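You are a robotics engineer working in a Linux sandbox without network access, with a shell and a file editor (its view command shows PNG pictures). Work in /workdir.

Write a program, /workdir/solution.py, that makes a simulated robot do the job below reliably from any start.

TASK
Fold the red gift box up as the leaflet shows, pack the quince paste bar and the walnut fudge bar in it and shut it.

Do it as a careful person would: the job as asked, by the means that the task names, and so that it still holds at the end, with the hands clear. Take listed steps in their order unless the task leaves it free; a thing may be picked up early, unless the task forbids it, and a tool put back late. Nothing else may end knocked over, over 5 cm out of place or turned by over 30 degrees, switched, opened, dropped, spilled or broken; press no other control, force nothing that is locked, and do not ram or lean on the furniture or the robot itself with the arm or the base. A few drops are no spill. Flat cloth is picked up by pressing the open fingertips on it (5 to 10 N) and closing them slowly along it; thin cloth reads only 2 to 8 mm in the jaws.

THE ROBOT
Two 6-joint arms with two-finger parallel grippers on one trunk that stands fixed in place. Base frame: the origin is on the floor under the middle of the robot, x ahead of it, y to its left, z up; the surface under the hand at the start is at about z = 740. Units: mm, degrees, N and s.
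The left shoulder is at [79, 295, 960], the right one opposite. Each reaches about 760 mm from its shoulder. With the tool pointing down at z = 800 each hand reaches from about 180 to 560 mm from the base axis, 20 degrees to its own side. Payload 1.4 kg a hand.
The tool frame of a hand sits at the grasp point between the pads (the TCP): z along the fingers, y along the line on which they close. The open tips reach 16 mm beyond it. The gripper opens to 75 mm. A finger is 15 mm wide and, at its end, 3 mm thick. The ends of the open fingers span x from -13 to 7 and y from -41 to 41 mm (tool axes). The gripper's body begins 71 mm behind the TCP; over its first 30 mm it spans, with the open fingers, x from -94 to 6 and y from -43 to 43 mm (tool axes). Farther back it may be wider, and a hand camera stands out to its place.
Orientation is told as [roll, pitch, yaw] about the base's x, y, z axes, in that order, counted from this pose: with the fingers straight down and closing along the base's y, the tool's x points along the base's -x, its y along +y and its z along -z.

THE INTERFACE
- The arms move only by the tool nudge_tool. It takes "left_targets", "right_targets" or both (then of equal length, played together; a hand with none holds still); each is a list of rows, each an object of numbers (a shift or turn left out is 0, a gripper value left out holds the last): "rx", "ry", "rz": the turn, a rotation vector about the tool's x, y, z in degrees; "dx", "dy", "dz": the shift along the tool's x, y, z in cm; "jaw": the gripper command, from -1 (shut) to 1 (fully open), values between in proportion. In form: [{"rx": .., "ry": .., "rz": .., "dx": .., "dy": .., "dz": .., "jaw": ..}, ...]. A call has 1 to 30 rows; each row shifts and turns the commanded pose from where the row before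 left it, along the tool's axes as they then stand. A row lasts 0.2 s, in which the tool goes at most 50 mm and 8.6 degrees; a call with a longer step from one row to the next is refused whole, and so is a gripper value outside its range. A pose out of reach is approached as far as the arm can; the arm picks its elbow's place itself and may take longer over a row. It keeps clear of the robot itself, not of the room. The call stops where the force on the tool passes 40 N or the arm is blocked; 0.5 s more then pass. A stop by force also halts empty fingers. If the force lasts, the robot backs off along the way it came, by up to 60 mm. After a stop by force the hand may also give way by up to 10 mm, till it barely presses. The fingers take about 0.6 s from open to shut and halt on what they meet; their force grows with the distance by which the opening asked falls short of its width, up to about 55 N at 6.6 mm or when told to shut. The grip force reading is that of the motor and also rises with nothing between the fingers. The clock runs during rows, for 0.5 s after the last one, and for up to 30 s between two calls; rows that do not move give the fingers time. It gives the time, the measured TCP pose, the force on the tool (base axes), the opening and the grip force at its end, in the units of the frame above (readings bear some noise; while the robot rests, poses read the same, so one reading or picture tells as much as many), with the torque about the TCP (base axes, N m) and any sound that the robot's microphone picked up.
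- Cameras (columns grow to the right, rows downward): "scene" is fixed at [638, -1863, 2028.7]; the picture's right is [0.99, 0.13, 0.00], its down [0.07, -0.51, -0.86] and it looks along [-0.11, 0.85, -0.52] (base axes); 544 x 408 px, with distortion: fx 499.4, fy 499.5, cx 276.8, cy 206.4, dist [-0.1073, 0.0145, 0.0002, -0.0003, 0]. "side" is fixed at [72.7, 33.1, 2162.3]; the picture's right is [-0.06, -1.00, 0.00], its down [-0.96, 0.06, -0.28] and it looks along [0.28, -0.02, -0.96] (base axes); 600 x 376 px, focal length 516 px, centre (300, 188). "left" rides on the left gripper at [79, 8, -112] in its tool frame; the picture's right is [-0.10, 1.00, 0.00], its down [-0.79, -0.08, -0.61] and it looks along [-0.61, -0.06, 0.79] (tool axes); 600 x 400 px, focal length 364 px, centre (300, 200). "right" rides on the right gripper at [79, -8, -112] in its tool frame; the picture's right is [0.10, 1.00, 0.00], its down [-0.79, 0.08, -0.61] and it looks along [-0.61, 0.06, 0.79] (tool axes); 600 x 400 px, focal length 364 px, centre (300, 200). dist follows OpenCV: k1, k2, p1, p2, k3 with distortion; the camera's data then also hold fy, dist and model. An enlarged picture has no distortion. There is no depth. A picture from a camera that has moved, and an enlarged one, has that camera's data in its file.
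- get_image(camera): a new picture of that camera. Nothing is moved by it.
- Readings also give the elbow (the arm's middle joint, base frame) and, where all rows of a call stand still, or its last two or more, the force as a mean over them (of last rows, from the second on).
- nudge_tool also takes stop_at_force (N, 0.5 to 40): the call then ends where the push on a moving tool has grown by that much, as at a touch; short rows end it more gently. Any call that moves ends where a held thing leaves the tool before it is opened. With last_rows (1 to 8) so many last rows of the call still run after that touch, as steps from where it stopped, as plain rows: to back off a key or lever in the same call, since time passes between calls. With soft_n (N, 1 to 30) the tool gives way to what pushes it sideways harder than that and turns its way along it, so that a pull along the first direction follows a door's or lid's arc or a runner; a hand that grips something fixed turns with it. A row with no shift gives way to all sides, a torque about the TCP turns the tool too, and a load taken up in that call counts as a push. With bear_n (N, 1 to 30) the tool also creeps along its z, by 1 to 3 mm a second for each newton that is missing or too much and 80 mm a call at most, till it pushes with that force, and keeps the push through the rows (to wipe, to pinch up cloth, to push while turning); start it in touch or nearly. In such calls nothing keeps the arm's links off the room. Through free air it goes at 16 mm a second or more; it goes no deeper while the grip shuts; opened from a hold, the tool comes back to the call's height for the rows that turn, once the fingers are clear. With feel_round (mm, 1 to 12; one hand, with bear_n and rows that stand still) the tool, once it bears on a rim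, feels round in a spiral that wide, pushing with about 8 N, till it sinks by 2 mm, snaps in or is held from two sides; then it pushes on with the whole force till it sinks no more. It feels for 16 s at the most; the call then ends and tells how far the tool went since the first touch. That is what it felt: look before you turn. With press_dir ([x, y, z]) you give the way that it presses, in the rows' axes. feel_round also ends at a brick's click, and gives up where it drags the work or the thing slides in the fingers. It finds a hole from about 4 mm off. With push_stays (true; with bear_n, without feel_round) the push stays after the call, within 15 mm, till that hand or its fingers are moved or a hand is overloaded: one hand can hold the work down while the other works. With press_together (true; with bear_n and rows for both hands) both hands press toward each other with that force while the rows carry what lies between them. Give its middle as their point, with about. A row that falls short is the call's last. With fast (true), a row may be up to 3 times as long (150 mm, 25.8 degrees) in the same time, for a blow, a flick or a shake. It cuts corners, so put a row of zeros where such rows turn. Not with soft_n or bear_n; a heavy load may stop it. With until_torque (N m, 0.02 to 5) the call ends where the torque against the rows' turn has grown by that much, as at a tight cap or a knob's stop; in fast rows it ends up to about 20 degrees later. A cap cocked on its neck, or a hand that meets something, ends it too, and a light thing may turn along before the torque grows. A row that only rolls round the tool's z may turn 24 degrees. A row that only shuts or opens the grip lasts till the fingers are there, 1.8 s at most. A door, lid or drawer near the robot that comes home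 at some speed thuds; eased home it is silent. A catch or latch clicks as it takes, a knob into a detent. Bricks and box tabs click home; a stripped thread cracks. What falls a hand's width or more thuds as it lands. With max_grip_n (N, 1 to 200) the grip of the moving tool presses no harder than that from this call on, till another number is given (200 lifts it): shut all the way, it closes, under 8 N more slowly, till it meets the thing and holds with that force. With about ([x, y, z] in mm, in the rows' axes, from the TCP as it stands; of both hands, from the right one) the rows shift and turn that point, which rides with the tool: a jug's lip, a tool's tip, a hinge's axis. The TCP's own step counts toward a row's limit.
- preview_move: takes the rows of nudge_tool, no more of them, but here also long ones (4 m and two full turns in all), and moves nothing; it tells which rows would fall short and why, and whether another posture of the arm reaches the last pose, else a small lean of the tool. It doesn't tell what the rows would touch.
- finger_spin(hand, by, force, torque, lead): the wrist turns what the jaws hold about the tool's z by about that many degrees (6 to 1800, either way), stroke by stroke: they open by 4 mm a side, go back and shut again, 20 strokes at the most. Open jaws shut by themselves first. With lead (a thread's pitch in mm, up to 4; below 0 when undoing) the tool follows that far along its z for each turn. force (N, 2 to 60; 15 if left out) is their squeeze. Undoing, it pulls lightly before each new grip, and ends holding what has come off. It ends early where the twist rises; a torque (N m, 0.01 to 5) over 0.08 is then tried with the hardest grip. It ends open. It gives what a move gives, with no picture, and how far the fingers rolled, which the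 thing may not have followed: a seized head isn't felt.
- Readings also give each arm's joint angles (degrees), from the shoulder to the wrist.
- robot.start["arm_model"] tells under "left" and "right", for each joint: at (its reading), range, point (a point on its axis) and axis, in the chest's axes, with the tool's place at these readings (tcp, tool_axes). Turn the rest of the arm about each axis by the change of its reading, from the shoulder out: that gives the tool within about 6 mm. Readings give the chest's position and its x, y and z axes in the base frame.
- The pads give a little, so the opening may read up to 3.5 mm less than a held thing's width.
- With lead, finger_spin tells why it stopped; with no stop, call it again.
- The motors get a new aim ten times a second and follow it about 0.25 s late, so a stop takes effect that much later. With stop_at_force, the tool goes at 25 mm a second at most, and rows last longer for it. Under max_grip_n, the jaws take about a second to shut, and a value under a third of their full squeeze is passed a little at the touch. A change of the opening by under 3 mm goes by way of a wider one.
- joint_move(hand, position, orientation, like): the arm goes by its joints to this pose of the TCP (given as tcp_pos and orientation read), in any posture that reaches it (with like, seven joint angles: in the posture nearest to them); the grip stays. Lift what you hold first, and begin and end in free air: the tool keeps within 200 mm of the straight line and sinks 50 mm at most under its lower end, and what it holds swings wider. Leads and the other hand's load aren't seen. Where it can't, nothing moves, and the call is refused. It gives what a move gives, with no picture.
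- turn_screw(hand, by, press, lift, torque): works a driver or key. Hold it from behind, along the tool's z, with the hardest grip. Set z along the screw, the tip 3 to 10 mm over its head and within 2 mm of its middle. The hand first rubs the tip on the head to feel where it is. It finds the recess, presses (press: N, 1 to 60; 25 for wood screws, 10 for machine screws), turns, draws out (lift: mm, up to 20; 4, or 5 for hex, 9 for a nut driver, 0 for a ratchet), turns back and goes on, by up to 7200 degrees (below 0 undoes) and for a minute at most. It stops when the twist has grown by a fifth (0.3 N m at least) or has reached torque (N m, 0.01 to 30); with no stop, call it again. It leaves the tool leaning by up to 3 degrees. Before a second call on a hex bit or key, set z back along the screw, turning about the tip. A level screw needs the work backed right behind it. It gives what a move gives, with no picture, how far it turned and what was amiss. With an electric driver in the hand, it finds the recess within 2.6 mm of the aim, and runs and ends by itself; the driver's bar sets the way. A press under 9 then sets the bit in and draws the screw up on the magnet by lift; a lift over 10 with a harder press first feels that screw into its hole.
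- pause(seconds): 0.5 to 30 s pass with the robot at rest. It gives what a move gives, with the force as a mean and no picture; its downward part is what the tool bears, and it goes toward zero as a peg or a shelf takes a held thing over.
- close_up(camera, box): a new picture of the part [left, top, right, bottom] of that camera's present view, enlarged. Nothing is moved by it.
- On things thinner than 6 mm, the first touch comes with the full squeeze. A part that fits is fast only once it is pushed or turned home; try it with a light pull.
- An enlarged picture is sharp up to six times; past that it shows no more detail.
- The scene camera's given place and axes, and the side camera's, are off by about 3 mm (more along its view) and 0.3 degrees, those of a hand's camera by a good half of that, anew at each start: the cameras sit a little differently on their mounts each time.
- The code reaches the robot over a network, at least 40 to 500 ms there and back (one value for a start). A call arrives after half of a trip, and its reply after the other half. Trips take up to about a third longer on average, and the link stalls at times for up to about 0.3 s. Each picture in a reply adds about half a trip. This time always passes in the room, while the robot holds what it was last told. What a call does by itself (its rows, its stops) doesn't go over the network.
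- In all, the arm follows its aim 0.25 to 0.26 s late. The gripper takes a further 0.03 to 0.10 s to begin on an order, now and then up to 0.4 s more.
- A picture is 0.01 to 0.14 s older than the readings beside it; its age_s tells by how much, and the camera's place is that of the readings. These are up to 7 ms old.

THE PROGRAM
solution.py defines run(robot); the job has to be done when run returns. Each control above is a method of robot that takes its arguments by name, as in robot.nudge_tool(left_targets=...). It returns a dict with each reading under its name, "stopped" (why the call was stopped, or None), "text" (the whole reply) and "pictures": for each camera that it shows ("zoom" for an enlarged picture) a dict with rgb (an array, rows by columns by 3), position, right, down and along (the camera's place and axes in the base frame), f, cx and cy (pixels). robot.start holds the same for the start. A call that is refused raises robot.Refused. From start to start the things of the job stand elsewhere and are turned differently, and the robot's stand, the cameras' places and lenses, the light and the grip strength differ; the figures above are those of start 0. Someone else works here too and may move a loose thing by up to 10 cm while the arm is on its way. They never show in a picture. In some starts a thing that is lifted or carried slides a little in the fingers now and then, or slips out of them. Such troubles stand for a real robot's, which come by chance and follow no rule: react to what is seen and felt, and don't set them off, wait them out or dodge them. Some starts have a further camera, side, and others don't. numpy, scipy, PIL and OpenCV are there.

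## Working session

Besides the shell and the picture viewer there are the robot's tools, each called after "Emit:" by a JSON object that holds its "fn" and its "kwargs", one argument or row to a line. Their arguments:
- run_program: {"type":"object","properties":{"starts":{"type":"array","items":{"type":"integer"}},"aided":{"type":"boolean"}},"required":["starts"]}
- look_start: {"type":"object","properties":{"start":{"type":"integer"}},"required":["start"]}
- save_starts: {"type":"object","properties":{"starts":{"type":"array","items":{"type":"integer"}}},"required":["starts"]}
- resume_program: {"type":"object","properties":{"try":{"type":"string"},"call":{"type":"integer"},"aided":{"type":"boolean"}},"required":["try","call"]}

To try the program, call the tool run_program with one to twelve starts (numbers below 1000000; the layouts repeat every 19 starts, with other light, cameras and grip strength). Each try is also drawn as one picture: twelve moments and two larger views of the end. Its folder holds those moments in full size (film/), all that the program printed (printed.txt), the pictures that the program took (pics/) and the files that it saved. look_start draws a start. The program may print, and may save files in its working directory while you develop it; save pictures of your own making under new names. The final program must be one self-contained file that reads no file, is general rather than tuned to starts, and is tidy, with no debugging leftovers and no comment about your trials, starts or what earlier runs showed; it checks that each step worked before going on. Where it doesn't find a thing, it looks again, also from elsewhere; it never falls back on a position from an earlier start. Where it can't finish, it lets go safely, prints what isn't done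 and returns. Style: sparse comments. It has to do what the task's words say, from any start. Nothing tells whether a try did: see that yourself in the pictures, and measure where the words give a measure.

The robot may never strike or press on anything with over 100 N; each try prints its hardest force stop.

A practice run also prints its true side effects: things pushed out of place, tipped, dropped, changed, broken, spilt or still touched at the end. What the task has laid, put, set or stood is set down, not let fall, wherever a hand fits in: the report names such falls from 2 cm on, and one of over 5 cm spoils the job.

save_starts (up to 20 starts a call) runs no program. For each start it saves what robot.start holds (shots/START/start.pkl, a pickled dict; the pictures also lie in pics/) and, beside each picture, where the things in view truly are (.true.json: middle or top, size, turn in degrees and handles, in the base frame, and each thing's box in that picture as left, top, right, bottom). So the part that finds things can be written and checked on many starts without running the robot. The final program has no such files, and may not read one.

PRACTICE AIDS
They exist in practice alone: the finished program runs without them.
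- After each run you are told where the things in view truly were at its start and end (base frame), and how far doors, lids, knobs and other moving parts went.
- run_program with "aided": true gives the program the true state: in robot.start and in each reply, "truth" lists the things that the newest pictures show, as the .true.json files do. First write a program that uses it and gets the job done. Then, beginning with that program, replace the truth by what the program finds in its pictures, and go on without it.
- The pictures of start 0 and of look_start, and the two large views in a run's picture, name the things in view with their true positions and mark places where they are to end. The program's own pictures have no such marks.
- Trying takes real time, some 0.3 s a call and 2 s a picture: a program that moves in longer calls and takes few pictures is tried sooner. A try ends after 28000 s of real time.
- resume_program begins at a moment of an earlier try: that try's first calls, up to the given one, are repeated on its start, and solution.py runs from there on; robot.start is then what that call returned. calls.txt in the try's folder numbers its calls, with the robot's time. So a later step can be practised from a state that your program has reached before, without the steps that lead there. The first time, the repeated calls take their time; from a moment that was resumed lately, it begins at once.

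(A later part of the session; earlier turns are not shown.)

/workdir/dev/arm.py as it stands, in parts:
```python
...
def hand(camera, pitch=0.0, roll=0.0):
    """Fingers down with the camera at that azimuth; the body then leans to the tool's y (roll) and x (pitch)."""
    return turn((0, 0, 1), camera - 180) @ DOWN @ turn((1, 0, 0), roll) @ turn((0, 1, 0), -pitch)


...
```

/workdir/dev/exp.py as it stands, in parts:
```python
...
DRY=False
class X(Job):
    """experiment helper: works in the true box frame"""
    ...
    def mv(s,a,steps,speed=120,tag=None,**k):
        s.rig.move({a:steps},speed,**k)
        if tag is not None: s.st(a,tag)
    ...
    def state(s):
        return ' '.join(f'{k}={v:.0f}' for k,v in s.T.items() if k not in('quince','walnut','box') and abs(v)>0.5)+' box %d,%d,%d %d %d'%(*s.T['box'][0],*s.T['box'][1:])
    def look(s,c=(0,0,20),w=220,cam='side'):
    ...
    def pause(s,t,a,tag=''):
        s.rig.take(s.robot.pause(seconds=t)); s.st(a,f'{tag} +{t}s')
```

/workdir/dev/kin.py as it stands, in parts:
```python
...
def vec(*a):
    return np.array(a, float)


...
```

```bash
cd /workdir; cat dev/boxm.py dev/vis.py dev/kin.py dev/plan.py dev/job.py dev/log.py dev/dry.py mk.sh
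```

```text
# The blank, in its own frame: u to the right, v towards the lid, w up from the table.
TABLE = 740.0
CARD = 2.6


def mirrored(half):
    return half + [(-u, v) for u, v in half[::-1]]


def blank_panels():
    """name: (parent, point on the crease, direction of the crease, outline)"""
    ear = [(84.9, 57.2), (131.6, 57.4), (135.3, 61.2), (135.3, 101.5), (110.3, 115.5), (84.9, 117.3)]
    wing = [(76.6, 122.5), (87.6, 124), (99.3, 129.5), (111, 138.8), (122.6, 151.8), (133.6, 167.1),
            (133.6, 198.1), (76.6, 217.9)]
    panels = {
        'base': (None, (0, 0), (1, 0), mirrored([(88.3, -54.1), (88.3, 54.1)])),
        'front': ('base', (0, -54.1), (-1, 0), mirrored(
            [(4, -109), (9.3, -112.8), (11, -119.2), (86, -119.2), (86, -54.1)])),
        'back': ('base', (0, 54.1), (1, 0), mirrored([(86, 54.1), (86, 120)])),
        'lid': ('back', (0, 118.8), (1, 0), mirrored([(77.8, 118.8), (77.8, 225.1)])),
        'tuck': ('lid', (0, 223.9), (1, 0), mirrored(
            [(72.8, 223.9), (72.8, 261), (71.1, 269.6), (66.2, 276.9), (58.9, 281.8), (50.3, 283.5)])),
    }
    for s, n in ((1, 'R'), (-1, 'L')):
        for name, parent, at, outline in (
                ('fear', 'front', 84.9, [(u, -v) for u, v in ear[::-1]]),
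                ('bear', 'back', 84.9, ear),
                ('wing', 'lid', 76.6, wing),
                ('outer', 'base', 88.3, [(88.3, -54.3), (99, -55.5), (154.6, -55.5), (154.6, 55.5), (99, 55.5), (88.3, 54.3)]),
                ('top', 'outer' + n, 153.4, [(153.4, -51.5), (160, -51.5), (160, 51.5), (153.4, 51.5)]),
                ('inner', 'top' + n, 160.0, [(160, -51.5), (223.7, -48.3), (223.7, 48.3), (160, 51.5)])):
            panels[name + n] = (parent, (s * at, 0), (0, -s), [(s * u, v) for u, v in outline[::s]])
    return panels


PANELS = blank_panels()


def panel_poses(folds):
    """Turn and shift of each panel from the flat blank, for fold angles in degrees."""
    poses = {}
    for name, (parent, at, axis, _) in PANELS.items():
        R, t = poses[parent] if parent else (np.eye(3), np.zeros(3))
        angle = folds.get(name, 0)
        if angle:
            c, E = vec(*at, CARD / 2), turn((*axis, 0), angle)
            R, t = R @ E, t + R @ (c - E @ c)
        poses[name] = R, t
    return poses


def edge_samples(outline, step=4.0):
    points, along = [], []
    for a, b in zip(outline, outline[1:] + outline[:1]):
        a, b = vec(*a, 0), vec(*b, 0)
        n = int(round(np.linalg.norm(b - a) / step))
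        for i in range(n):
            points.append(a + (b - a) * (i + 0.5) / n)
            along.append(unit(b - a))
    return np.array(points), np.array(along)


EDGES = {name: edge_samples(p[3]) for name, p in PANELS.items()}
CORNERS = {name: np.array([(u, v, w) for u, v in p[3] for w in (0, CARD)]) for name, p in PANELS.items()}


class Box:
    """Where the box lies and how far each crease is folded."""

    def __init__(self, x, y, yaw, **folds):
        self.state = dict(x=x, y=y, yaw=yaw, **folds)
        self.R, self.t = turn((0, 0, 1), yaw), vec(x, y, TABLE)

    def __getitem__(self, name):
        return self.state.get(name, 0.0)

    def but(self, **changes):
        return Box(**{**self.state, **changes})

    def at(self, u, v, w=0.0):
        return self.R @ vec(u, v, w) + self.t

    def local(self, p):
        return (p - self.t) @ self.R

    def panels(self):
        return {name: (self.R @ R, self.R @ t + self.t) for name, (R, t) in panel_poses(self.state).items()}


class View:
    """A picture without distortion and its camera's pose."""

    def __init__(self, picture):
        self.f, self.c = picture['f'], vec(picture['cx'], picture['cy'])
        self.rgb = picture['rgb']
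        if 'dist' in picture:
            K = np.array([[self.f, 0, self.c[0] - 0.5], [0, picture['fy'], self.c[1] - 0.5], [0, 0, 1]])
            self.rgb = cv2.undistort(self.rgb, K, np.array(picture['dist'], float))
        self.p = vec(*picture['position'])
        self.R = Rotation.from_matrix(np.c_[picture['right'], picture['down'], picture['along']]).as_matrix()
        smooth = cv2.GaussianBlur(self.rgb.astype(np.float32), (0, 0), 0.7)
        self.light = smooth.mean(2)
        self.red = (smooth[..., 0] - smooth[..., 1:].max(2)) / (smooth[..., 0] + 15)
        card = self.red > 0.5
        self.bright = np.median(self.light[card]) * 1.1 if card.sum() > 50 else 50.0

    def project(self, X, shift=None):
        p, R = self.p, self.R
        if shift is not None:
            p, R = p + shift[:3], expm(np.radians(shift[3:])) @ R
        d = (X - p) @ R
        return self.f * d[..., :2] / np.maximum(d[..., 2:], 5.0) + self.c

    def sample(self, image, x, outside=np.nan):
        return map_coordinates(image, [x[..., 1] - 0.5, x[..., 0] - 0.5], order=1, cval=outside)

    def evidence(self):
        """1 on red card, -1 on what is light and not red, 0 on what may be a hand."""
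        return np.float32(self.red > 0.42) - np.float32((self.red < 0.3) & (self.light > self.bright))

    def silhouette(self, box, shift=None):
        mask = np.zeros(self.red.shape, np.uint8)
        for name, (R, t) in box.panels().items():
            x = self.project(CORNERS[name] @ R.T + t, shift)
            cv2.fillConvexPoly(mask, cv2.convexHull(np.int32(np.clip(x - 0.5, -2e4, 2e4) * 8)), 1, shift=3)
        return mask

    def matches(self, box, shift, reach):
        """For points on the model's outline, the nearest step from red to light along the normal."""
        mask, found = self.silhouette(box, shift), {}
        steps = np.arange(-reach - 4, reach + 4.01, 0.5)
        for name, (R, t) in box.panels().items():
            P, T = EDGES[name]
            N = np.cross(T, (0, 0, 1))
            x, ahead, out, top = (self.project((P + d) @ R.T + t, shift) for d in (0, T, N, vec(0, 0, CARD)))
            n = (ahead - x)[:, ::-1] * (-1, 1)
            n *= (np.sign(((out - x) * n).sum(1)) / (np.linalg.norm(n, axis=1) + 1e-9))[:, None]
            upper = (((top - x) * n).sum(1) > 0)[:, None]
            x, P = np.where(upper, top, x), P + upper * vec(0, 0, CARD)
            free = (self.sample(mask, x + 2.5 * n, 1) == 0) & (self.sample(mask, x + 5 * n, 1) == 0)
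            P, x, n = P[free], x[free], n[free]
            line = x[:, None] + steps[:, None] * n[:, None]
            red, light = self.sample(self.red, line), self.sample(self.light, line)
            step = ((red[:, 7:-8] > 0.4) & (red[:, 8:-7] <= 0.4) & (red[:, 15:] < 0.28)
                    & (light[:, 15:] > self.bright))
            i = np.flatnonzero(step.any(1))
            if len(i):
                k = np.where(step[i], np.abs(steps[7:-8]), 1e9).argmin(1) + 7
                offset = steps[k] + 0.5 * (red[i, k] - 0.4) / (red[i, k] - red[i, k + 1])
                found[name] = P[i], n[i], x[i] + offset[:, None] * n[i]
        return found


def fit_box(views, box, free, slack, reaches):
    """Fits the box's `free` values (name: spread) and each camera's pose (spread `slack`) to the outline.

    Returns the box, the cameras' shifts and the number of close edge points on each panel."""
    names = list(free)
    spread = np.r_[list(free.values()), np.repeat(np.array(slack * len(views), float), 3)]
    x = np.zeros(len(spread))

    def unpack(x):
        x = x * spread
        return box.but(**{n: box[n] + d for n, d in zip(names, x)}), x[len(names):].reshape(-1, 6)

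    def errors(x):
        model, shifts = unpack(x)
        poses = model.panels()
        return [(name, ((view.project(P @ poses[name][0].T + poses[name][1], shift) - to) * n).sum(1))
                for view, shift, found in zip(views, shifts, seen) for name, (P, n, to) in found.items()]

    for reach in reaches:
        model, shifts = unpack(x)
        seen = [view.matches(model, shift, reach) for view, shift in zip(views, shifts)]
        if not any(seen):
            return box, unpack(x * 0)[1], {}
        scale = max(reach / 5, 0.7)
        for _ in range(3):
            e = np.concatenate([e for _, e in errors(x)])
            J = np.array([np.concatenate([e for _, e in errors(x + d)]) - e for d in np.eye(len(x)) * 1e-4]).T * 1e4
            w = 0.3 / (scale ** 2 + e ** 2)
            x = x - np.linalg.solve(J.T @ (J * w[:, None]) + np.eye(len(x)), J.T @ (w * e) + x)
    close = {}
    for name, e in errors(x):
        close[name] = close.get(name, 0) + int((np.abs(e) < 1.5).sum())
    return *unpack(x), close


GRID = 4.0


def table_grid(w=0.0):
    x, y = np.meshgrid(np.arange(0, 1100, GRID), np.arange(-800, 800, GRID))
    return np.dstack([x, y, np.full_like(x, TABLE + w)])


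def search_blank(views):
    """The flat blank's rough place, by template, and the share of it that shows red."""
    grid = table_grid(CARD)
    seen = [view.sample(view.evidence(), view.project(grid), 0) for view in views]
    score = np.float32(np.max(seen, 0) + 0.3 * np.minimum(np.min(seen, 0), 0) * (np.max(seen, 0) <= 0))
    best = 0.0, None
    for yaw in range(-180, 180, 5):
        shape = np.zeros((161, 161), np.float32)
        for panel in PANELS.values():
            outline = np.array(panel[3]) @ turn((0, 0, 1), yaw)[:2, :2].T
            cv2.fillPoly(shape, [np.int32(np.round(outline / GRID + 80))], 1)
        kernel = 2 * shape - cv2.dilate(shape, np.ones((9, 9)))
        _, top, _, (i, j) = cv2.minMaxLoc(cv2.filter2D(score, -1, kernel, borderType=cv2.BORDER_CONSTANT))
        top /= np.abs(kernel).sum()
        if top > best[0]:
            best = top, Box(*grid[j, i, :2], yaw)
    return best[1], best[0]
import numpy as np
import cv2
from scipy.ndimage import map_coordinates
from scipy.optimize import least_squares
from scipy.spatial.transform import Rotation

DOWN = np.diag([-1.0, 1.0, -1.0])
REAL = [0, 1, 3, 4, 5, 6]


def vec(*a):
    return np.array(a, float)


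def unit(v):
    v = np.asarray(v, float)
    return v / np.linalg.norm(v)


def expm(w):
    return cv2.Rodrigues(np.asarray(w, float))[0]


def logm(R):
    return Rotation.from_matrix(R).as_rotvec()


def turn(axis, deg):
    return expm(unit(axis) * np.radians(deg))


def from_rpy(rpy):
    return Rotation.from_euler('xyz', rpy, degrees=True).as_matrix() @ DOWN


def to_rpy(R):
    return Rotation.from_matrix(R @ DOWN).as_euler('xyz', degrees=True)


class Chain:
    """Kinematics of one arm in the base frame; joint angles in radians."""

    def __init__(self, model, chest):
        self.q0 = np.radians(np.array(model['at'])[REAL])
        self.lo, self.hi = np.radians(np.array(model['range'])[REAL]).T
        self.points = np.array(model['point'])[REAL] + chest
        self.axes = [unit(a) for a in np.array(model['axis'])[REAL]]
        self.tcp = np.array(model['tcp']) + chest
        self.tool = Rotation.from_matrix(np.array(model['tool_axes']).T).as_matrix()

    def fk(self, q):
        R, t = np.eye(3), np.zeros(3)
        axes, points = [], []
        for a, c, d in zip(self.axes, self.points, q - self.q0):
            axes.append(R @ a)
            points.append(R @ c + t)
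            E = expm(a * d)
            R, t = R @ E, t + R @ (c - E @ c)
        p = R @ self.tcp + t
        axes, points = np.array(axes), np.array(points)
        J = np.hstack([np.cross(axes, p - points), axes]).T
        return p, R @ self.tool, J, points

    def ik(self, p, R, q, clip=True):
        q = np.array(q, float)
        w = vec(1, 1, 1, 200, 200, 200)
        for _ in range(40):
            p1, R1, J, _ = self.fk(q)
            e = np.r_[p - p1, logm(R @ R1.T)] * w
            if np.linalg.norm(e) < 0.01:
                break
            J = J * w[:, None]
            dq = np.linalg.solve(J.T @ J + 25 * np.eye(6), J.T @ e)
            q += dq * min(1, 0.5 / np.abs(dq).max())
            if clip:
                q = np.clip(q, self.lo, self.hi)
        return q, np.linalg.norm(e)


# Nooks of the blank's outline in pairs; a fingertip in each cages the blank.
NOOKS = [((145, -65), (-145, 65)), ((145, -65), (-113, 127)), ((145, -65), (-87, 226)),
         ((113, 127), (-113, 127)), ((0, -119), (87, 226))]
RIM = np.vstack([EDGES[name][0][::3] for name in PANELS])


def wrapped(angle):
    return (angle + 180) % 360 - 180


def apart(a, b):
    return (np.linalg.norm(a[:, None, :3] - b[None, :, :3], axis=2) - a[:, None, 3] - b[None, :, 3]).min()


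def slid(box, goal, s):
    return box.but(x=box['x'] + (goal['x'] - box['x']) * s, y=box['y'] + (goal['y'] - box['y']) * s,
                   yaw=box['yaw'] + wrapped(goal['yaw'] - box['yaw']) * s)


def remaining(box, goal):
    return np.linalg.norm(box.t - goal.t) + 3 * abs(wrapped(box['yaw'] - goal['yaw']))


def plan_slide(arms, box, goal, near, far):
    """The nooks for the two arms, and the place nearest to the goal that they can bring the blank to."""
    pairs = [[(s * u, v) for u, v in pair[::k]] for pair in NOOKS for s in (1, -1) for k in (1, -1)]
    turn_by = wrapped(goal['yaw'] - box['yaw'])
    ends = [Box(goal['x'] + dx, goal['y'] + dy, box['yaw'] + turn_by * s)
            for s in (1, 0.85, 0.7, 0.55, 0.4, 0.2, 0) for dx in (0, -30, 30) for dy in (0, -40, 40, -80, 80)]
    for end in sorted(ends, key=lambda end: remaining(end, goal)):
        way = [slid(box, end, s) for s in np.linspace(0, 1, 7)]
        if max((RIM @ b.R[0]).max() + b['x'] for b in way) > far:
            continue
        options = []
        for pair in pairs:
            spots = np.array([[b.at(*nook) for nook in pair] for b in way])
            reach = max(arm.distance(p) for row in spots for arm, p in zip(arms, row))
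            if spots[..., 0].min() > max(near, 265) and reach < 565 and (spots[:, 0, 1] - spots[:, 1, 1]).min() > 60:
                options.append((max(reach, 470) - 0.2 * np.linalg.norm(spots[0, 0] - spots[0, 1]), pair, spots))
        for _, pair, spots in sorted(options, key=lambda option: option[0]):
            if all(apart(*(arm.balls(arm.solve(step.p, step.R)[0]) for arm, p in zip(arms, row)
                           for step in [Step(p, arm.easy(p))])) > 20 for row in spots[::2]):
                return pair, end
    return None, None


UP = vec(0, 0, 1)


class Job:
    def __init__(self, robot):
        self.rig = Rig(robot)
        self.left, self.right = self.arms = self.rig.arms

    def slide(self, pair, end):
        """Cages the flat blank between two fingertips and slides it."""
        box, paths = self.box, {}
        for arm, nook, other in zip(self.arms, pair, pair[::-1]):
            inward = unit(vec(*other, 0) - vec(*nook, 0))

            def peg(box, gap, w, push, **more):
                p = box.at(*(vec(*nook, w) - inward * gap))
                return Step(p, arm.easy(p), push, jaw=-1, **more)
            way = [slid(box, end, s) for s in np.linspace(0, 1, 2 + int(remaining(box, end) / 40))]
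            along = unit(end.at(*nook) - box.at(*nook) + 1e-6)
            paths[arm] = ([peg(box, 2, 70, (0, 0, 0))],
                          [peg(box, 2, 12, (0, 0, 0)), peg(box, 2, -3, -2 * UP, speed=35)],
                          [peg(b, -8, -3, 1.5 * along - 2 * UP) for b in way],
                          [peg(end, 0, 8, (0, 0, 0), speed=50), peg(end, 10, 80, (0, 0, 0))])
        self.rig.swing({arm: paths[arm][0][0] for arm in self.arms})
        for stage, speed in ((1, 120), (2, 60), (3, 150)):
            self.rig.move({arm: paths[arm][stage] for arm in self.arms}, speed)
            self.note('slide', *self.arms)
import pickle as _pk, time as _time
class Logged:
    """dev only: records every call and reply"""
    def __init__(s, robot):
        s._r=robot; s.start=robot.start; s.Refused=robot.Refused; s.log=[('start',{},robot.start)]; s.t0=_time.time(); s.n=0
    def __getattr__(s,name):
        f=getattr(s._r,name)
        def g(**k):
            s.n+=1
            r=f(**k); s.log.append((name,k,r)); return r
        return g
    def save(s):
        _pk.dump(s.log,open('log.pkl','wb')); print('real time',round(_time.time()-s.t0,1),'calls',s.n)
"""dry run of solution.py against a kinematic stand-in: prints reach warnings and clearances"""
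import pickle,sys,numpy as np,builtins,os
ns={}; exec(open('solution.py').read(),ns)
st=pickle.load(open(f'shots/{sys.argv[1]}/start.pkl','rb'))
import json,glob
st['truth']=[t for f in glob.glob(f'shots/{sys.argv[1]}/pics/*.true.json') for t in json.load(open(f))['things']]
class Fake:
    class Refused(Exception): pass
    def __init__(s):
        s.start=st; s.r={k:v for k,v in st.items() if k not in('pictures','truth')}; s.t=0
        s.ch={h:ns['Chain'](st['arm_model'][h],np.array(st['chest position'])) for h in ('left','right')}
        s.pose={h:(np.array(st[h+'_tcp_pos']),ns['from_rpy'](st[h+'_orientation'])) for h in s.ch}; s.q={h:s.ch[h].q0 for h in s.ch}
        s.arms={h:ns['Arm'](h,st) for h in s.ch}
        if ns['STATE']:
            import base64,zlib
            d=pickle.loads(zlib.decompress(base64.b64decode(ns['STATE'])))
            for h in s.ch: s.q[h]=d[h]['aim']; s.put(h,*d[h]['sent']); s.arms[h].cal=d[h]['cal']
    def put(s,h,p,R):
        s.pose[h]=p,R; s.q[h]=s.ch[h].ik(p,R,s.q[h])[0]; q=np.degrees(s.q[h])
        s.r.update({h+'_tcp_pos':list(p),h+'_orientation':list(ns['to_rpy'](R)),h+'_joint angles':list(np.insert(q,2,0))})
    def joint_move(s,hand,position,orientation,**k):
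        s.put(hand,np.array(position),ns['from_rpy'](orientation)); return dict(s.r)
    def nudge_tool(s,left_targets=None,right_targets=None,**k):
        m=1e9
        for i in range(len(left_targets or right_targets)):
            for h,rows in (('left',left_targets),('right',right_targets)):
                if rows:
                    r=rows[i];p,R=s.pose[h]; s.put(h,p+R@np.array([r.get(k,0) for k in('dx','dy','dz')])*10,R@ns['expm'](np.radians([r.get(k,0) for k in('rx','ry','rz')])))
            a,b=[s.arms[h].balls(s.q[h]) for h in s.ch]
            m=min(m,(np.linalg.norm(a[:,None,:3]-b[None,:,:3],axis=2)-a[:,None,3]-b[None,:,3]).min()); s.t+=.2
        s.t+=.7
        if m<10: builtins.print('ARMS CLOSE',round(m),np.round(s.pose['left'][0]),np.round(s.pose['right'][0]))
        return dict(s.r)
    def get_image(s,camera,**k): s.t+=.3; return dict(stopped=None,pictures={camera:st['pictures'][camera]})
    def close_up(s,camera,**k): s.t+=.3; return dict(stopped=None,pictures={'zoom':st['pictures'][camera]})
    def pause(s,seconds): s.t+=seconds; return dict(s.r)
ns['print']=lambda *a: builtins.print(*a) if (len(sys.argv)>2 or str(a[0]).startswith(('REACH','=='))) else None
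ns["DRY"]=True; f=Fake(); os.chdir('/tmp'); ns['run'](f); print('sim time',f.t)
# mk.sh eN START [RUN MARK]
python3 - "$@" <<'P'
import sys,glob,base64,zlib,pickle
a=sys.argv[1:]; st=''
if len(a)>2:
    f=glob.glob(f'runs/{int(a[2]):03d}_*/mark_{a[3]}.pkl')[0]; b=open(f,'rb').read(); st=base64.b64encode(zlib.compress(b)).decode(); print('resume',f.split('/')[1],'call',pickle.loads(b)['n'])
open('solution.py','w').write(f'STATE={st!r}\n'+''.join(open(f'dev/{n}.py').read() for n in ('log','kin','boxm','vis','arm','plan','job','exp',a[0])))
P
python3 dev/dry.py $2 2>&1 | uniq | tail -${TAIL:-30}
```

View /workdir/runs/029_start17/film.png

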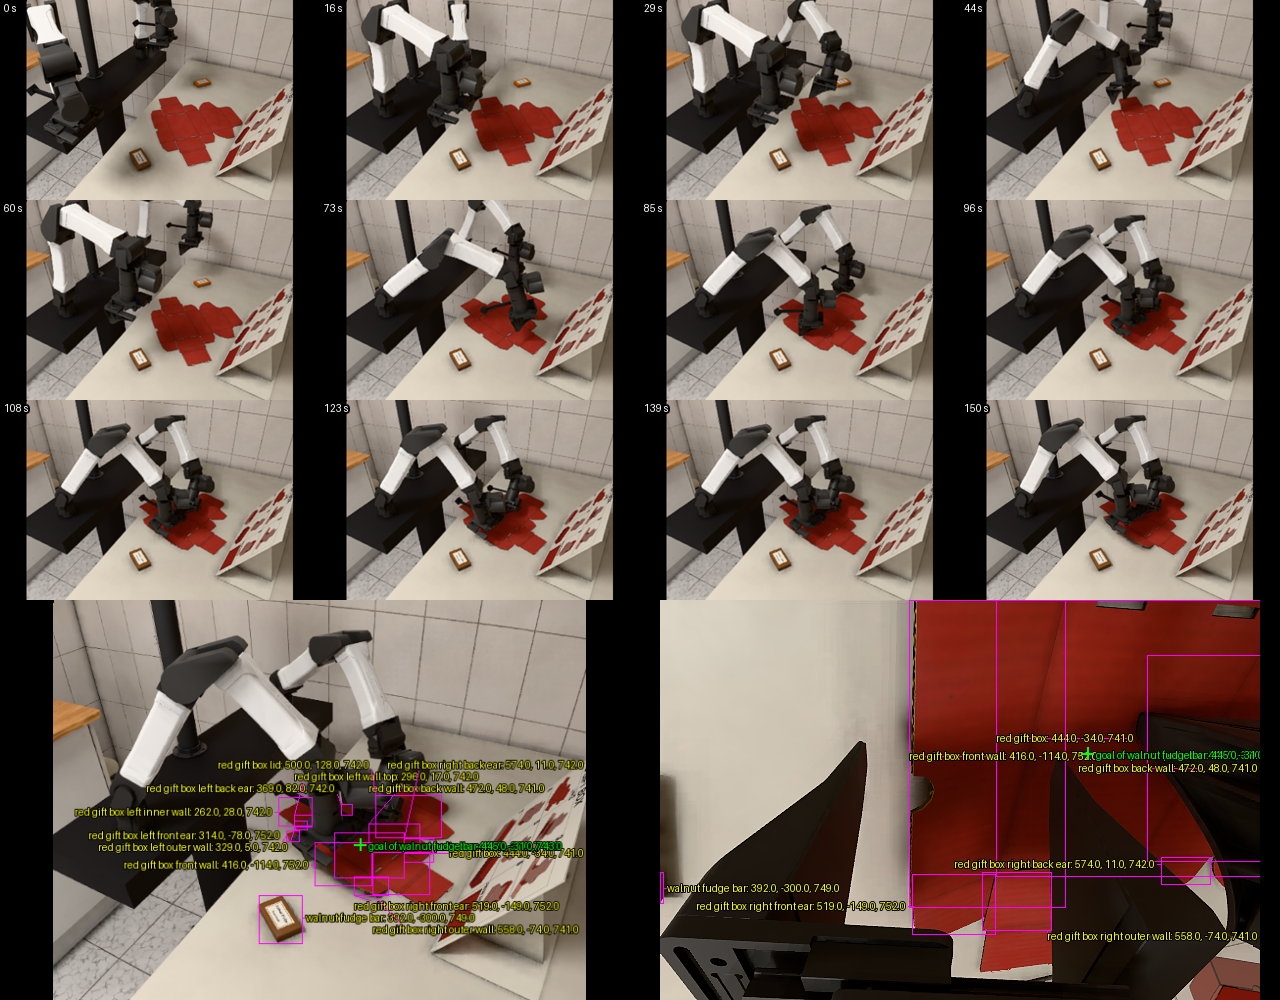

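```bash
cd /workdir; cat > dev/e15.py <<'E'
def go(robot):
    x=X(robot); L,R=x.L,x.R; rig=x.rig
    lid,fr=x.arms[::x.side]; U=-25
    def arc(F,r,th,rad,tan,Hh,tip,**k):
        t=np.radians(th); e=vec(0,-np.cos(t),np.sin(t)); n=vec(0,np.sin(t),np.cos(t))
        return F(vec(U,-54.1,1.3)+r*e-1.3*n,Hh,-rad*e+tan*n,tip=tip,**k)
    for roll,D,N in PAR:
        F=x.F(x.side); Hh=hand(180,0,-roll); T=(0,-37.5,16.5)
        print('==',roll,D,N)
        x.mv(fr,[F((U,-127,12),Hh,jaw=1,tip=T),F((U,-127,0),Hh,tip=T,speed=35),F((U,-127,-3),Hh,(0,0,-2),tip=T),
                 F((U,-117,-3),Hh,(0,3,-2),tip=T,speed=20),F((U,-116,-3),Hh,(0,N,-3),tip=T,speed=20)],100,'in')
        x.mv(fr,[F((U,-116,-4),Hh,(0,N,-D),tip=T)],100,'hard')
        x.mv(fr,[F((U,-116,-4),Hh,(0,N,0),tip=T),arc(F,63,2,N,.5,Hh,T),arc(F,63,6,N,1.3,Hh,T)],40,6)
        if x.T['front']>4 or DRY:
            x.mv(fr,[arc(F,63,th,7,min(5,th/4.5),Hh,T) for th in (12,20,30,42)],50,42)
        x.mv(fr,[arc(F,65,x.T['front']*.6,0,0,Hh,T),F((U,-135,30),Hh,tip=T)],80,'off')
        if x.T['front']>5: break
E
(echo 'PAR=[(10,25,7)]*4'; cat dev/e15.py) > dev/e15a.py; sh mk.sh e15a 17 28 held
```

```text
resume 028_start17 call 42
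== 10 25 7
sim time 44.000000000000064
```

Emit:
{"fn": "resume_program", "kwargs": {
  "try": "028_start17",
  "call": 42,
  "aided": true
}}

```text
start 17: the program ran to its end; ended at 132 s after 18 calls; force stops 0; side effects: gift box is still touched; picture: runs/030_start17/film.png
truly, at the start (base frame, mm): red gift box middle [458.0, -45.0, 741.0], turned -49.0 degrees; quince paste bar middle [435.0, 341.0, 749.0], turned -130.0 degrees; red gift box inside top [461.0, -43.0, 743.0], turned -49.0 degrees; walnut fudge bar middle [392.0, -300.0, 749.0], turned -36.0 degrees; red gift box left inner wall middle [333.0, 101.0, 741.0], turned to 0.0 degrees (shut 90.0, open 0.0); red gift box left wall top middle [356.0, 74.0, 741.0], turned to 0.0 degrees (shut 90.0, open 0.0); red gift box left front ear middle [322.0, -18.0, 741.0], turned to -0.0 degrees (shut 90.0, open 0.0); red gift box left outer wall middle [379.0, 47.0, 741.0], turned to -0.0 degrees (shut 90.0, open 0.0); red gift box left back ear middle [452.0, 93.0, 741.0], turned to 0.0 degrees (shut 90.0, open 0.0); red gift box front wall middle [392.0, -101.0, 741.0], turned to 0.0 degrees (shut 90.0, open 0.0); red gift box left lid wing middle [522.0, 143.0, 741.0], turned to 0.0 degrees (shut 90.0, open 0.0); red gift box back wall middle [524.0, 11.0, 741.0], turned to -0.0 degrees (shut 90.0, open 0.0); red gift box right front ear middle [464.0, -183.0, 741.0], turned to -0.0 degrees (shut 90.0, open 0.0); red gift box lid middle [588.0, 66.0, 741.0], turned to -0.0 degrees (shut 90.0, open 0.0); red gift box right outer wall middle [536.0, -137.0, 741.0], turned to -0.0 degrees (shut 90.0, open 0.0)
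truly, at the end (base frame, mm): red gift box middle [444.0, -34.0, 741.0], turned -19.0 degrees; red gift box inside top [445.0, -30.0, 743.0], turned -19.0 degrees; walnut fudge bar middle [392.0, -300.0, 749.0], turned -36.0 degrees; red gift box front wall middle [416.0, -116.0, 742.0], turned to 0.3 degrees (shut 90.0, open 0.0); red gift box back wall middle [472.0, 48.0, 741.0], turned to 0.0 degrees (shut 90.0, open 0.0); red gift box left outer wall middle [329.0, 5.0, 741.0], turned to 0.0 degrees (shut 90.0, open 0.0); red gift box left front ear middle [313.0, -79.0, 742.0], turned to 0.0 degrees (shut 90.0, open 0.0); red gift box left back ear middle [369.0, 82.0, 742.0], turned to 0.0 degrees (shut 90.0, open 0.0); red gift box left wall top middle [295.0, 17.0, 742.0], turned to -0.0 degrees (shut 90.0, open 0.0); red gift box right front ear middle [519.0, -150.0, 742.0], turned to 0.0 degrees (shut 90.0, open 0.0); red gift box right outer wall middle [558.0, -74.0, 741.0], turned to 0.0 degrees (shut 90.0, open 0.0); red gift box right back ear middle [574.0, 11.0, 742.0], turned to 0.0 degrees (shut 90.0, open 0.0); red gift box left inner wall middle [262.0, 28.0, 742.0], turned to -0.0 degrees (shut 90.0, open 0.0); red gift box lid middle [500.0, 128.0, 742.0], turned to -0.0 degrees (shut 90.0, open 0.0); red gift box left lid wing middle [404.0, 161.0, 742.0], turned to 0.0 degrees (shut 90.0, open 0.0); red gift box right wall top middle [592.0, -86.0, 742.0], turned to 0.2 degrees (shut 90.0, open 0.0)
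truly, parts that move: red gift box left inner wall turns from 90 (shut) to 0 (open) degrees: 0 at the start, 0 to 0 on the way, -0 at the end; red gift box left wall top turns from 90 (shut) to 0 (open) degrees: 0 at the start, 0 to 0 on the way, -0 at the end; red gift box left front ear turns from 90 (shut) to 0 (open) degrees: -0 at the start, -0 to -0 on the way, 0 at the end; red gift box left outer wall turns from 90 (shut) to 0 (open) degrees: -0 at the start, -0 to -0 on the way, 0 at the end; red gift box left back ear turns from 90 (shut) to 0 (open) degrees: 0 at the start, 0 to 0 on the way, 0 at the end; red gift box front wall turns from 90 (shut) to 0 (open) degrees: 0 at the start, 0 to 8 on the way, 0.3 at the end; red gift box left lid wing turns from 90 (shut) to 0 (open) degrees: 0 at the start, 0 to 0 on the way, 0 at the end; red gift box back wall turns from 90 (shut) to 0 (open) degrees: -0 at the start, -0 to -0 on the way, 0 at the end
== 10 25 7
in r 43 tip (-26 -117 -2) err (2 0 -1) rot (0 -1 0) F (1 -8 1) w75.2 |  box 444,-34,741 -19 0
hard r 44 tip (-27 -118 -6) err (3 1 2) rot (1 -1 0) F (3 -5 22) w75.2 |  box 444,-34,741 -19 0
6 r 45 tip (-25 -116 8) err (1 -1 -1) rot (0 -1 0) F (1 -5 -5) w75.2 | front=7 box 444,-34,741 -19 0
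42 r 46 tip (-34 -70 53) err (10 -33 -11) rot (-6 -3 0) F (-1 -1 -2) w75.2 |  box 444,-34,741 -19 0
off r 47 tip (-32 -138 29) err (9 2 1) rot (0 -2 0) F (2 3 -1) w75.2 |  box 444,-34,741 -19 0
== 10 25 7
in r 48 tip (-29 -117 -2) err (4 1 -1) rot (1 -1 0) F (-3 -8 2) w75.2 |  box 444,-34,741 -19 0
hard r 49 tip (-31 -118 -5) err (6 2 1) rot (1 -2 0) F (1 -5 21) w75.2 |  box 444,-34,741 -19 0
6 r 50 tip (-30 -93 17) err (5 -24 -10) rot (-4 -1 0) F (0 -1 -2) w75.2 | front=1 box 444,-34,741 -19 0
off r 51 tip (-33 -138 29) err (8 3 1) rot (1 -2 0) F (2 2 0) w75.2 | front=1 box 444,-34,741 -19 0
== 10 25 7
in r 52 tip (-27 -117 -1) err (2 1 -2) rot (1 -1 0) F (0 -8 0) w75.2 | front=1 box 444,-34,741 -19 0
hard r 53 tip (-28 -118 -5) err (3 2 1) rot (1 -1 0) F (1 -4 20) w75.2 |  box 444,-34,741 -19 0
6 r 54 tip (-26 -116 9) err (1 -1 -2) rot (1 -1 0) F (2 -4 -4) w75.2 | front=8 box 444,-34,741 -19 0
42 r 55 tip (-31 -71 53) err (6 -31 -11) rot (-6 -2 0) F (1 -2 -2) w75.2 |  box 444,-34,741 -19 0
off r 56 tip (-30 -137 29) err (5 2 1) rot (0 -1 0) F (2 2 -2) w75.2 |  box 444,-34,741 -19 0
== 10 25 7
in r 57 tip (-27 -117 -2) err (2 1 -1) rot (0 -1 0) F (0 -9 2) w75.2 |  box 444,-34,741 -19 0
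hard r 58 tip (-29 -118 -6) err (4 2 2) rot (1 -1 0) F (0 -4 22) w75.2 |  box 444,-34,741 -19 0
6 r 59 tip (-31 -93 19) err (6 -23 -12) rot (-4 -1 0) F (1 1 -2) w75.2 |  box 444,-34,741 -19 0
off r 60 tip (-31 -138 29) err (6 3 1) rot (0 -1 0) F (2 3 -2) w75.2 |  box 444,-34,741 -19 0
real time 81.8 calls 60
```

```bash
cd /workdir; cat > dev/e15.py <<'E'
def go(robot):
    x=X(robot); L,R=x.L,x.R; rig=x.rig
    lid,fr=x.arms[::x.side]; U=-25
    def arc(F,r,th,rad,tan,Hh,tip,**k):
        t=np.radians(th); e=vec(0,-np.cos(t),np.sin(t)); n=vec(0,np.sin(t),np.cos(t))
        return F(vec(U,-54.1,1.3)+r*e-1.3*n,Hh,-rad*e+tan*n,tip=tip,**k)
    for roll,D,N,sp in PAR:
        F=x.F(x.side); Hh=hand(180,0,-roll); T=(0,-37.5,16.5)
        print('==',roll,D,N,sp)
        x.mv(fr,[F((U,-127,12),Hh,jaw=1,tip=T),F((U,-127,0),Hh,tip=T,speed=35),F((U,-127,-3),Hh,(0,0,-2),tip=T),
                 F((U,-117,-3),Hh,(0,3,-2),tip=T,speed=20),F((U,-116,-3),Hh,(0,N,-3),tip=T,speed=20),F((U,-116,-4),Hh,(0,N,-D),tip=T)],100,'hard')
        x.mv(fr,[F((U,-116,-4),Hh,(0,N,-2),tip=T),arc(F,63,26,N,3,Hh,T)],sp,26)
        x.mv(fr,[arc(F,65,x.T['front']*.6,0,0,Hh,T),F((U,-135,30),Hh,tip=T)],80,'off')
        if x.T['front']>5: break
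E
(echo 'PAR=[(4,25,10,200)]*4'; cat dev/e15.py) > dev/e15a.py; sh mk.sh e15a 17 28 held
```

```text
resume 028_start17 call 42
== 4 25 10 200
sim time 31.999999999999936
```

Emit:
{"fn": "resume_program", "kwargs": {
  "try": "028_start17",
  "call": 42,
  "aided": true
}}

```text
start 17: the program ran to its end; ended at 125 s after 12 calls; force stops 0; side effects: gift box is still touched; picture: runs/031_start17/film.png
truly, at the start (base frame, mm): red gift box middle [458.0, -45.0, 741.0], turned -49.0 degrees; quince paste bar middle [435.0, 341.0, 749.0], turned -130.0 degrees; red gift box inside top [461.0, -43.0, 743.0], turned -49.0 degrees; walnut fudge bar middle [392.0, -300.0, 749.0], turned -36.0 degrees; red gift box left inner wall middle [333.0, 101.0, 741.0], turned to 0.0 degrees (shut 90.0, open 0.0); red gift box left wall top middle [356.0, 74.0, 741.0], turned to 0.0 degrees (shut 90.0, open 0.0); red gift box left front ear middle [322.0, -18.0, 741.0], turned to -0.0 degrees (shut 90.0, open 0.0); red gift box left outer wall middle [379.0, 47.0, 741.0], turned to -0.0 degrees (shut 90.0, open 0.0); red gift box left back ear middle [452.0, 93.0, 741.0], turned to 0.0 degrees (shut 90.0, open 0.0); red gift box front wall middle [392.0, -101.0, 741.0], turned to 0.0 degrees (shut 90.0, open 0.0); red gift box left lid wing middle [522.0, 143.0, 741.0], turned to 0.0 degrees (shut 90.0, open 0.0); red gift box back wall middle [524.0, 11.0, 741.0], turned to -0.0 degrees (shut 90.0, open 0.0); red gift box right front ear middle [464.0, -183.0, 741.0], turned to -0.0 degrees (shut 90.0, open 0.0); red gift box lid middle [588.0, 66.0, 741.0], turned to -0.0 degrees (shut 90.0, open 0.0); red gift box right outer wall middle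 [536.0, -137.0, 741.0], turned to -0.0 degrees (shut 90.0, open 0.0)
truly, at the end (base frame, mm): red gift box middle [444.0, -34.0, 741.0], turned -19.0 degrees; red gift box inside top [445.0, -30.0, 743.0], turned -19.0 degrees; walnut fudge bar middle [392.0, -300.0, 749.0], turned -36.0 degrees; red gift box front wall middle [416.0, -116.0, 741.0], turned to 0.0 degrees (shut 90.0, open 0.0); red gift box back wall middle [472.0, 48.0, 741.0], turned to 0.0 degrees (shut 90.0, open 0.0); red gift box left outer wall middle [329.0, 5.0, 741.0], turned to 0.0 degrees (shut 90.0, open 0.0); red gift box left front ear middle [313.0, -79.0, 742.0], turned to 0.0 degrees (shut 90.0, open 0.0); red gift box left back ear middle [369.0, 82.0, 742.0], turned to 0.0 degrees (shut 90.0, open 0.0); red gift box left wall top middle [295.0, 17.0, 742.0], turned to -0.0 degrees (shut 90.0, open 0.0); red gift box right front ear middle [519.0, -150.0, 742.0], turned to 0.0 degrees (shut 90.0, open 0.0); red gift box right outer wall middle [558.0, -74.0, 741.0], turned to 0.0 degrees (shut 90.0, open 0.0); red gift box right back ear middle [574.0, 11.0, 742.0], turned to 0.0 degrees (shut 90.0, open 0.0); red gift box left inner wall middle [262.0, 29.0, 742.0], turned to -0.0 degrees (shut 90.0, open 0.0); red gift box lid middle [500.0, 128.0, 742.0], turned to -0.0 degrees (shut 90.0, open 0.0); red gift box left lid wing middle [404.0, 161.0, 741.0], turned to 0.0 degrees (shut 90.0, open 0.0); red gift box right wall top middle [592.0, -86.0, 742.0], turned to 0.2 degrees (shut 90.0, open 0.0)
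truly, parts that move: red gift box left inner wall turns from 90 (shut) to 0 (open) degrees: 0 at the start, 0 to 0 on the way, -0 at the end; red gift box left wall top turns from 90 (shut) to 0 (open) degrees: 0 at the start, 0 to 0 on the way, -0 at the end; red gift box left front ear turns from 90 (shut) to 0 (open) degrees: -0 at the start, -0 to -0 on the way, 0 at the end; red gift box left outer wall turns from 90 (shut) to 0 (open) degrees: -0 at the start, -0 to -0 on the way, 0 at the end; red gift box left back ear turns from 90 (shut) to 0 (open) degrees: 0 at the start, 0 to 0 on the way, 0 at the end; red gift box front wall turns from 90 (shut) to 0 (open) degrees: 0 at the start, 0 to 0.2 on the way, 0 at the end; red gift box left lid wing turns from 90 (shut) to 0 (open) degrees: 0 at the start, 0 to 0 on the way, 0 at the end; red gift box back wall turns from 90 (shut) to 0 (open) degrees: -0 at the start, -0 to -0 on the way, 0 at the end
== 4 25 10 200
hard r 43 tip (-25 -116 -6) err (1 0 2) rot (1 -1 0) F (3 -6 20) w75.2 |  box 444,-34,741 -19 0
26 r 44 tip (-33 -76 39) err (9 -36 -11) rot (-6 -1 0) F (1 0 -1) w75.2 |  box 444,-34,741 -19 0
off r 45 tip (-28 -140 28) err (4 4 2) rot (1 -1 0) F (3 2 -2) w75.2 |  box 444,-34,741 -19 0
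== 4 25 10 200
hard r 46 tip (-27 -117 -5) err (2 1 1) rot (1 -1 0) F (2 -6 19) w75.2 |  box 444,-34,741 -19 0
26 r 47 tip (-33 -75 40) err (8 -36 -13) rot (-6 -1 0) F (-1 1 0) w75.2 |  box 444,-34,741 -19 0
off r 48 tip (-30 -140 28) err (5 5 2) rot (1 -1 0) F (1 3 -1) w75.2 |  box 444,-34,741 -19 0
== 4 25 10 200
hard r 49 tip (-27 -116 -6) err (2 0 2) rot (1 -1 0) F (2 -7 18) w75.2 |  box 444,-34,741 -19 0
26 r 50 tip (-34 -75 39) err (9 -37 -12) rot (-6 -1 0) F (1 0 -2) w75.2 |  box 444,-34,741 -19 0
off r 51 tip (-29 -139 29) err (4 4 1) rot (1 -1 0) F (3 3 0) w75.2 |  box 444,-34,741 -19 0
== 4 25 10 200
hard r 52 tip (-27 -116 -6) err (2 0 2) rot (1 -1 0) F (3 -7 19) w75.2 |  box 444,-34,741 -19 0
26 r 53 tip (-32 -74 39) err (7 -38 -11) rot (-6 -1 0) F (0 1 -2) w75.2 |  box 444,-34,741 -19 0
off r 54 tip (-30 -138 29) err (5 3 1) rot (1 -1 0) F (2 3 0) w75.2 |  box 444,-34,741 -19 0
real time 72.7 calls 54
```

```bash
cd /workdir; cat > dev/e15.py <<'E'
def go(robot):
    x=X(robot); L,R=x.L,x.R; rig=x.rig
    lid,fr=x.arms[::x.side]; U=-35
    for cam,pitch,D,N in PAR:
        F=x.F(x.side); H=lambda roll: hand(cam,pitch,-roll); T=(7,-37.5,16.5)
        print('==',cam,pitch,D,N)
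        x.mv(fr,[F((U,-127,12),H(-3),jaw=1,tip=T),F((U,-127,0),H(-3),tip=T,speed=35),F((U,-127,-3),H(-3),(0,0,-2),tip=T),
                 F((U,-117,-3),H(-3),(0,3,-2),tip=T,speed=20),F((U,-116,-3),H(-3),(0,N,-3),tip=T,speed=20),F((U,-116,-4),H(-3),(0,N,-D),tip=T)],100,'hard')
        for roll,d,v in ((8,D,-116),(20,10,-116),(32,5,-114),(42,3,-110)):
            x.mv(fr,[F((U,v,-3),H(roll),(0,N,-d),tip=T)],60,roll)
        x.pause(3,fr); print(x.T['front'])
        x.mv(fr,[F((U,-116,-1),H(42),tip=T),F((U,-135,20),H(30),tip=T)],80,'off')
        if x.T['front']>5: break
E
(echo 'PAR=[(170,10,20,7),(180,0,20,7)]'; cat dev/e15.py) > dev/e15a.py; sed -i 's/{k}={v:.0f}/{k}={v:.1f}/; s/abs(v)>0.5/abs(v)>0.15/' dev/exp.py; sh mk.sh e15a 17 28 held
```

```text
resume 028_start17 call 42
== 170 10 20 7
== 180 0 20 7
sim time 27.79999999999997
```

Emit:
{"fn": "resume_program", "kwargs": {
  "try": "028_start17",
  "call": 42,
  "aided": true
}}

```text
start 17: the program ran to its end; ended at 122 s after 14 calls; force stops 0; side effects: gift box is still touched; picture: runs/032_start17/film.png
truly, at the start (base frame, mm): red gift box middle [458.0, -45.0, 741.0], turned -49.0 degrees; quince paste bar middle [435.0, 341.0, 749.0], turned -130.0 degrees; red gift box inside top [461.0, -43.0, 743.0], turned -49.0 degrees; walnut fudge bar middle [392.0, -300.0, 749.0], turned -36.0 degrees; red gift box left inner wall middle [333.0, 101.0, 741.0], turned to 0.0 degrees (shut 90.0, open 0.0); red gift box left wall top middle [356.0, 74.0, 741.0], turned to 0.0 degrees (shut 90.0, open 0.0); red gift box left front ear middle [322.0, -18.0, 741.0], turned to -0.0 degrees (shut 90.0, open 0.0); red gift box left outer wall middle [379.0, 47.0, 741.0],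 turned to -0.0 degrees (shut 90.0, open 0.0); red gift box left back ear middle [452.0, 93.0, 741.0], turned to 0.0 degrees (shut 90.0, open 0.0); red gift box front wall middle [392.0, -101.0, 741.0], turned to 0.0 degrees (shut 90.0, open 0.0); red gift box left lid wing middle [522.0, 143.0, 741.0], turned to 0.0 degrees (shut 90.0, open 0.0); red gift box back wall middle [524.0, 11.0, 741.0], turned to -0.0 degrees (shut 90.0, open 0.0); red gift box right front ear middle [464.0, -183.0, 741.0], turned to -0.0 degrees (shut 90.0, open 0.0); red gift box lid middle [588.0, 66.0, 741.0], turned to -0.0 degrees (shut 90.0, open 0.0); red gift box right outer wall middle [536.0, -137.0, 741.0], turned to -0.0 degrees (shut 90.0, open 0.0)
truly, at the end (base frame, mm): red gift box middle [444.0, -34.0, 741.0], turned -19.0 degrees; red gift box inside top [445.0, -30.0, 743.0], turned -19.0 degrees; walnut fudge bar middle [392.0, -300.0, 749.0], turned -36.0 degrees; red gift box front wall middle [416.0, -116.0, 741.0], turned to 0.0 degrees (shut 90.0, open 0.0); red gift box back wall middle [472.0, 48.0, 741.0], turned to 0.0 degrees (shut 90.0, open 0.0); red gift box left outer wall middle [329.0, 5.0, 742.0], turned to 0.0 degrees (shut 90.0, open 0.0); red gift box left front ear middle [313.0, -79.0, 742.0], turned to 0.0 degrees (shut 90.0, open 0.0); red gift box left back ear middle [369.0, 82.0, 742.0], turned to 0.0 degrees (shut 90.0, open 0.0); red gift box left wall top middle [295.0, 17.0, 742.0], turned to -0.0 degrees (shut 90.0, open 0.0); red gift box right front ear middle [519.0, -150.0, 742.0], turned to 0.0 degrees (shut 90.0, open 0.0); red gift box right outer wall middle [558.0, -74.0, 741.0], turned to 0.0 degrees (shut 90.0, open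 0.0); red gift box right back ear middle [574.0, 11.0, 742.0], turned to 0.0 degrees (shut 90.0, open 0.0); red gift box left inner wall middle [262.0, 29.0, 742.0], turned to -0.0 degrees (shut 90.0, open 0.0); red gift box lid middle [500.0, 128.0, 742.0], turned to -0.0 degrees (shut 90.0, open 0.0); red gift box left lid wing middle [404.0, 161.0, 741.0], turned to 0.0 degrees (shut 90.0, open 0.0); red gift box right wall top middle [592.0, -85.0, 742.0], turned to 0.2 degrees (shut 90.0, open 0.0)
truly, parts that move: red gift box left inner wall turns from 90 (shut) to 0 (open) degrees: 0 at the start, 0 to 0 on the way, -0 at the end; red gift box left wall top turns from 90 (shut) to 0 (open) degrees: 0 at the start, 0 to 0 on the way, -0 at the end; red gift box left front ear turns from 90 (shut) to 0 (open) degrees: -0 at the start, -0 to -0 on the way, 0 at the end; red gift box left outer wall turns from 90 (shut) to 0 (open) degrees: -0 at the start, -0 to -0 on the way, 0 at the end; red gift box left back ear turns from 90 (shut) to 0 (open) degrees: 0 at the start, 0 to 0 on the way, 0 at the end; red gift box front wall turns from 90 (shut) to 0 (open) degrees: 0 at the start, 0 to 0 on the way, 0 at the end; red gift box left lid wing turns from 90 (shut) to 0 (open) degrees: 0 at the start, 0 to 0 on the way, 0 at the end; red gift box back wall turns from 90 (shut) to 0 (open) degrees: -0 at the start, -0 to -0 on the way, 0 at the end
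== 170 10 20 7
hard r 43 tip (-41 -105 -1) err (7 -12 -3) rot (-2 -1 2) F (0 -8 19) w74.3 | topR=0.4 box 444,-34,741 -19 0
8 r 44 tip (-43 -105 -2) err (9 -12 -1) rot (-2 -2 0) F (3 0 15) w74.9 | topR=0.4 box 444,-34,741 -19 0
20 r 45 tip (-42 -105 1) err (9 -12 -4) rot (-2 -2 -1) F (1 0 8) w75.0 | topR=0.4 box 444,-34,741 -19 0
32 r 46 tip (-42 -105 3) err (8 -10 -6) rot (-2 -1 -1) F (1 -1 4) w75.0 | topR=0.4 box 444,-34,741 -19 0
42 r 47 tip (-42 -100 2) err (8 -11 -5) rot (-3 -1 -2) F (0 -1 4) w75.0 | topR=0.4 box 444,-34,741 -19 0
 +3s r 48 tip (-42 -100 2) err (8 -11 -5) rot (-3 -1 -2) F (1 -2 5) w75.0 | topR=0.4 box 444,-34,741 -19 0
0.0
off r 49 tip (-32 -136 20) err (-1 0 0) rot (0 0 0) F (0 0 -2) w75.0 | topR=0.4 box 444,-34,741 -19 0
== 180 0 20 7
hard r 50 tip (-41 -106 0) err (6 -10 -4) rot (-1 -2 1) F (0 -8 17) w74.2 | topR=0.4 box 444,-34,741 -19 0
8 r 51 tip (-42 -106 -1) err (7 -10 -2) rot (-1 -2 0) F (3 1 16) w74.8 | topR=0.4 box 444,-34,741 -19 0
20 r 52 tip (-41 -106 1) err (6 -10 -4) rot (-2 -1 0) F (2 -1 8) w74.8 | topR=0.4 box 444,-34,741 -19 0
32 r 53 tip (-41 -105 3) err (6 -9 -6) rot (-2 -1 -1) F (3 -2 3) w74.9 | topR=0.4 box 444,-34,741 -19 0
42 r 54 tip (-40 -102 3) err (5 -8 -6) rot (-2 -1 -1) F (0 -1 3) w74.9 | topR=0.4 box 444,-34,741 -19 0
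 +3s r 55 tip (-40 -102 2) err (5 -8 -5) rot (-2 -1 -1) F (0 -2 5) w74.9 | topR=0.4 box 444,-34,741 -19 0
0.0
off r 56 tip (-37 -136 21) err (2 1 -1) rot (0 0 0) F (-2 0 -3) w74.9 | topR=0.4 box 444,-34,741 -19 0
real time 64.6 calls 56
```

```bash
cd /workdir; sed -i 's/H(-3)/H(5)/g; s/((8,D,-116),(20,10,-116)/((12,D,-116),(22,10,-116)/' dev/e15.py; (echo 'PAR=[(170,10,20,7),(180,0,20,7),(170,10,30,5)]'; cat dev/e15.py) > dev/e15a.py;  sh mk.sh e15a 17 28 held
```

```text
resume 028_start17 call 42
== 170 10 20 7
== 180 0 20 7
== 170 10 30 5
sim time 42.40000000000003
```

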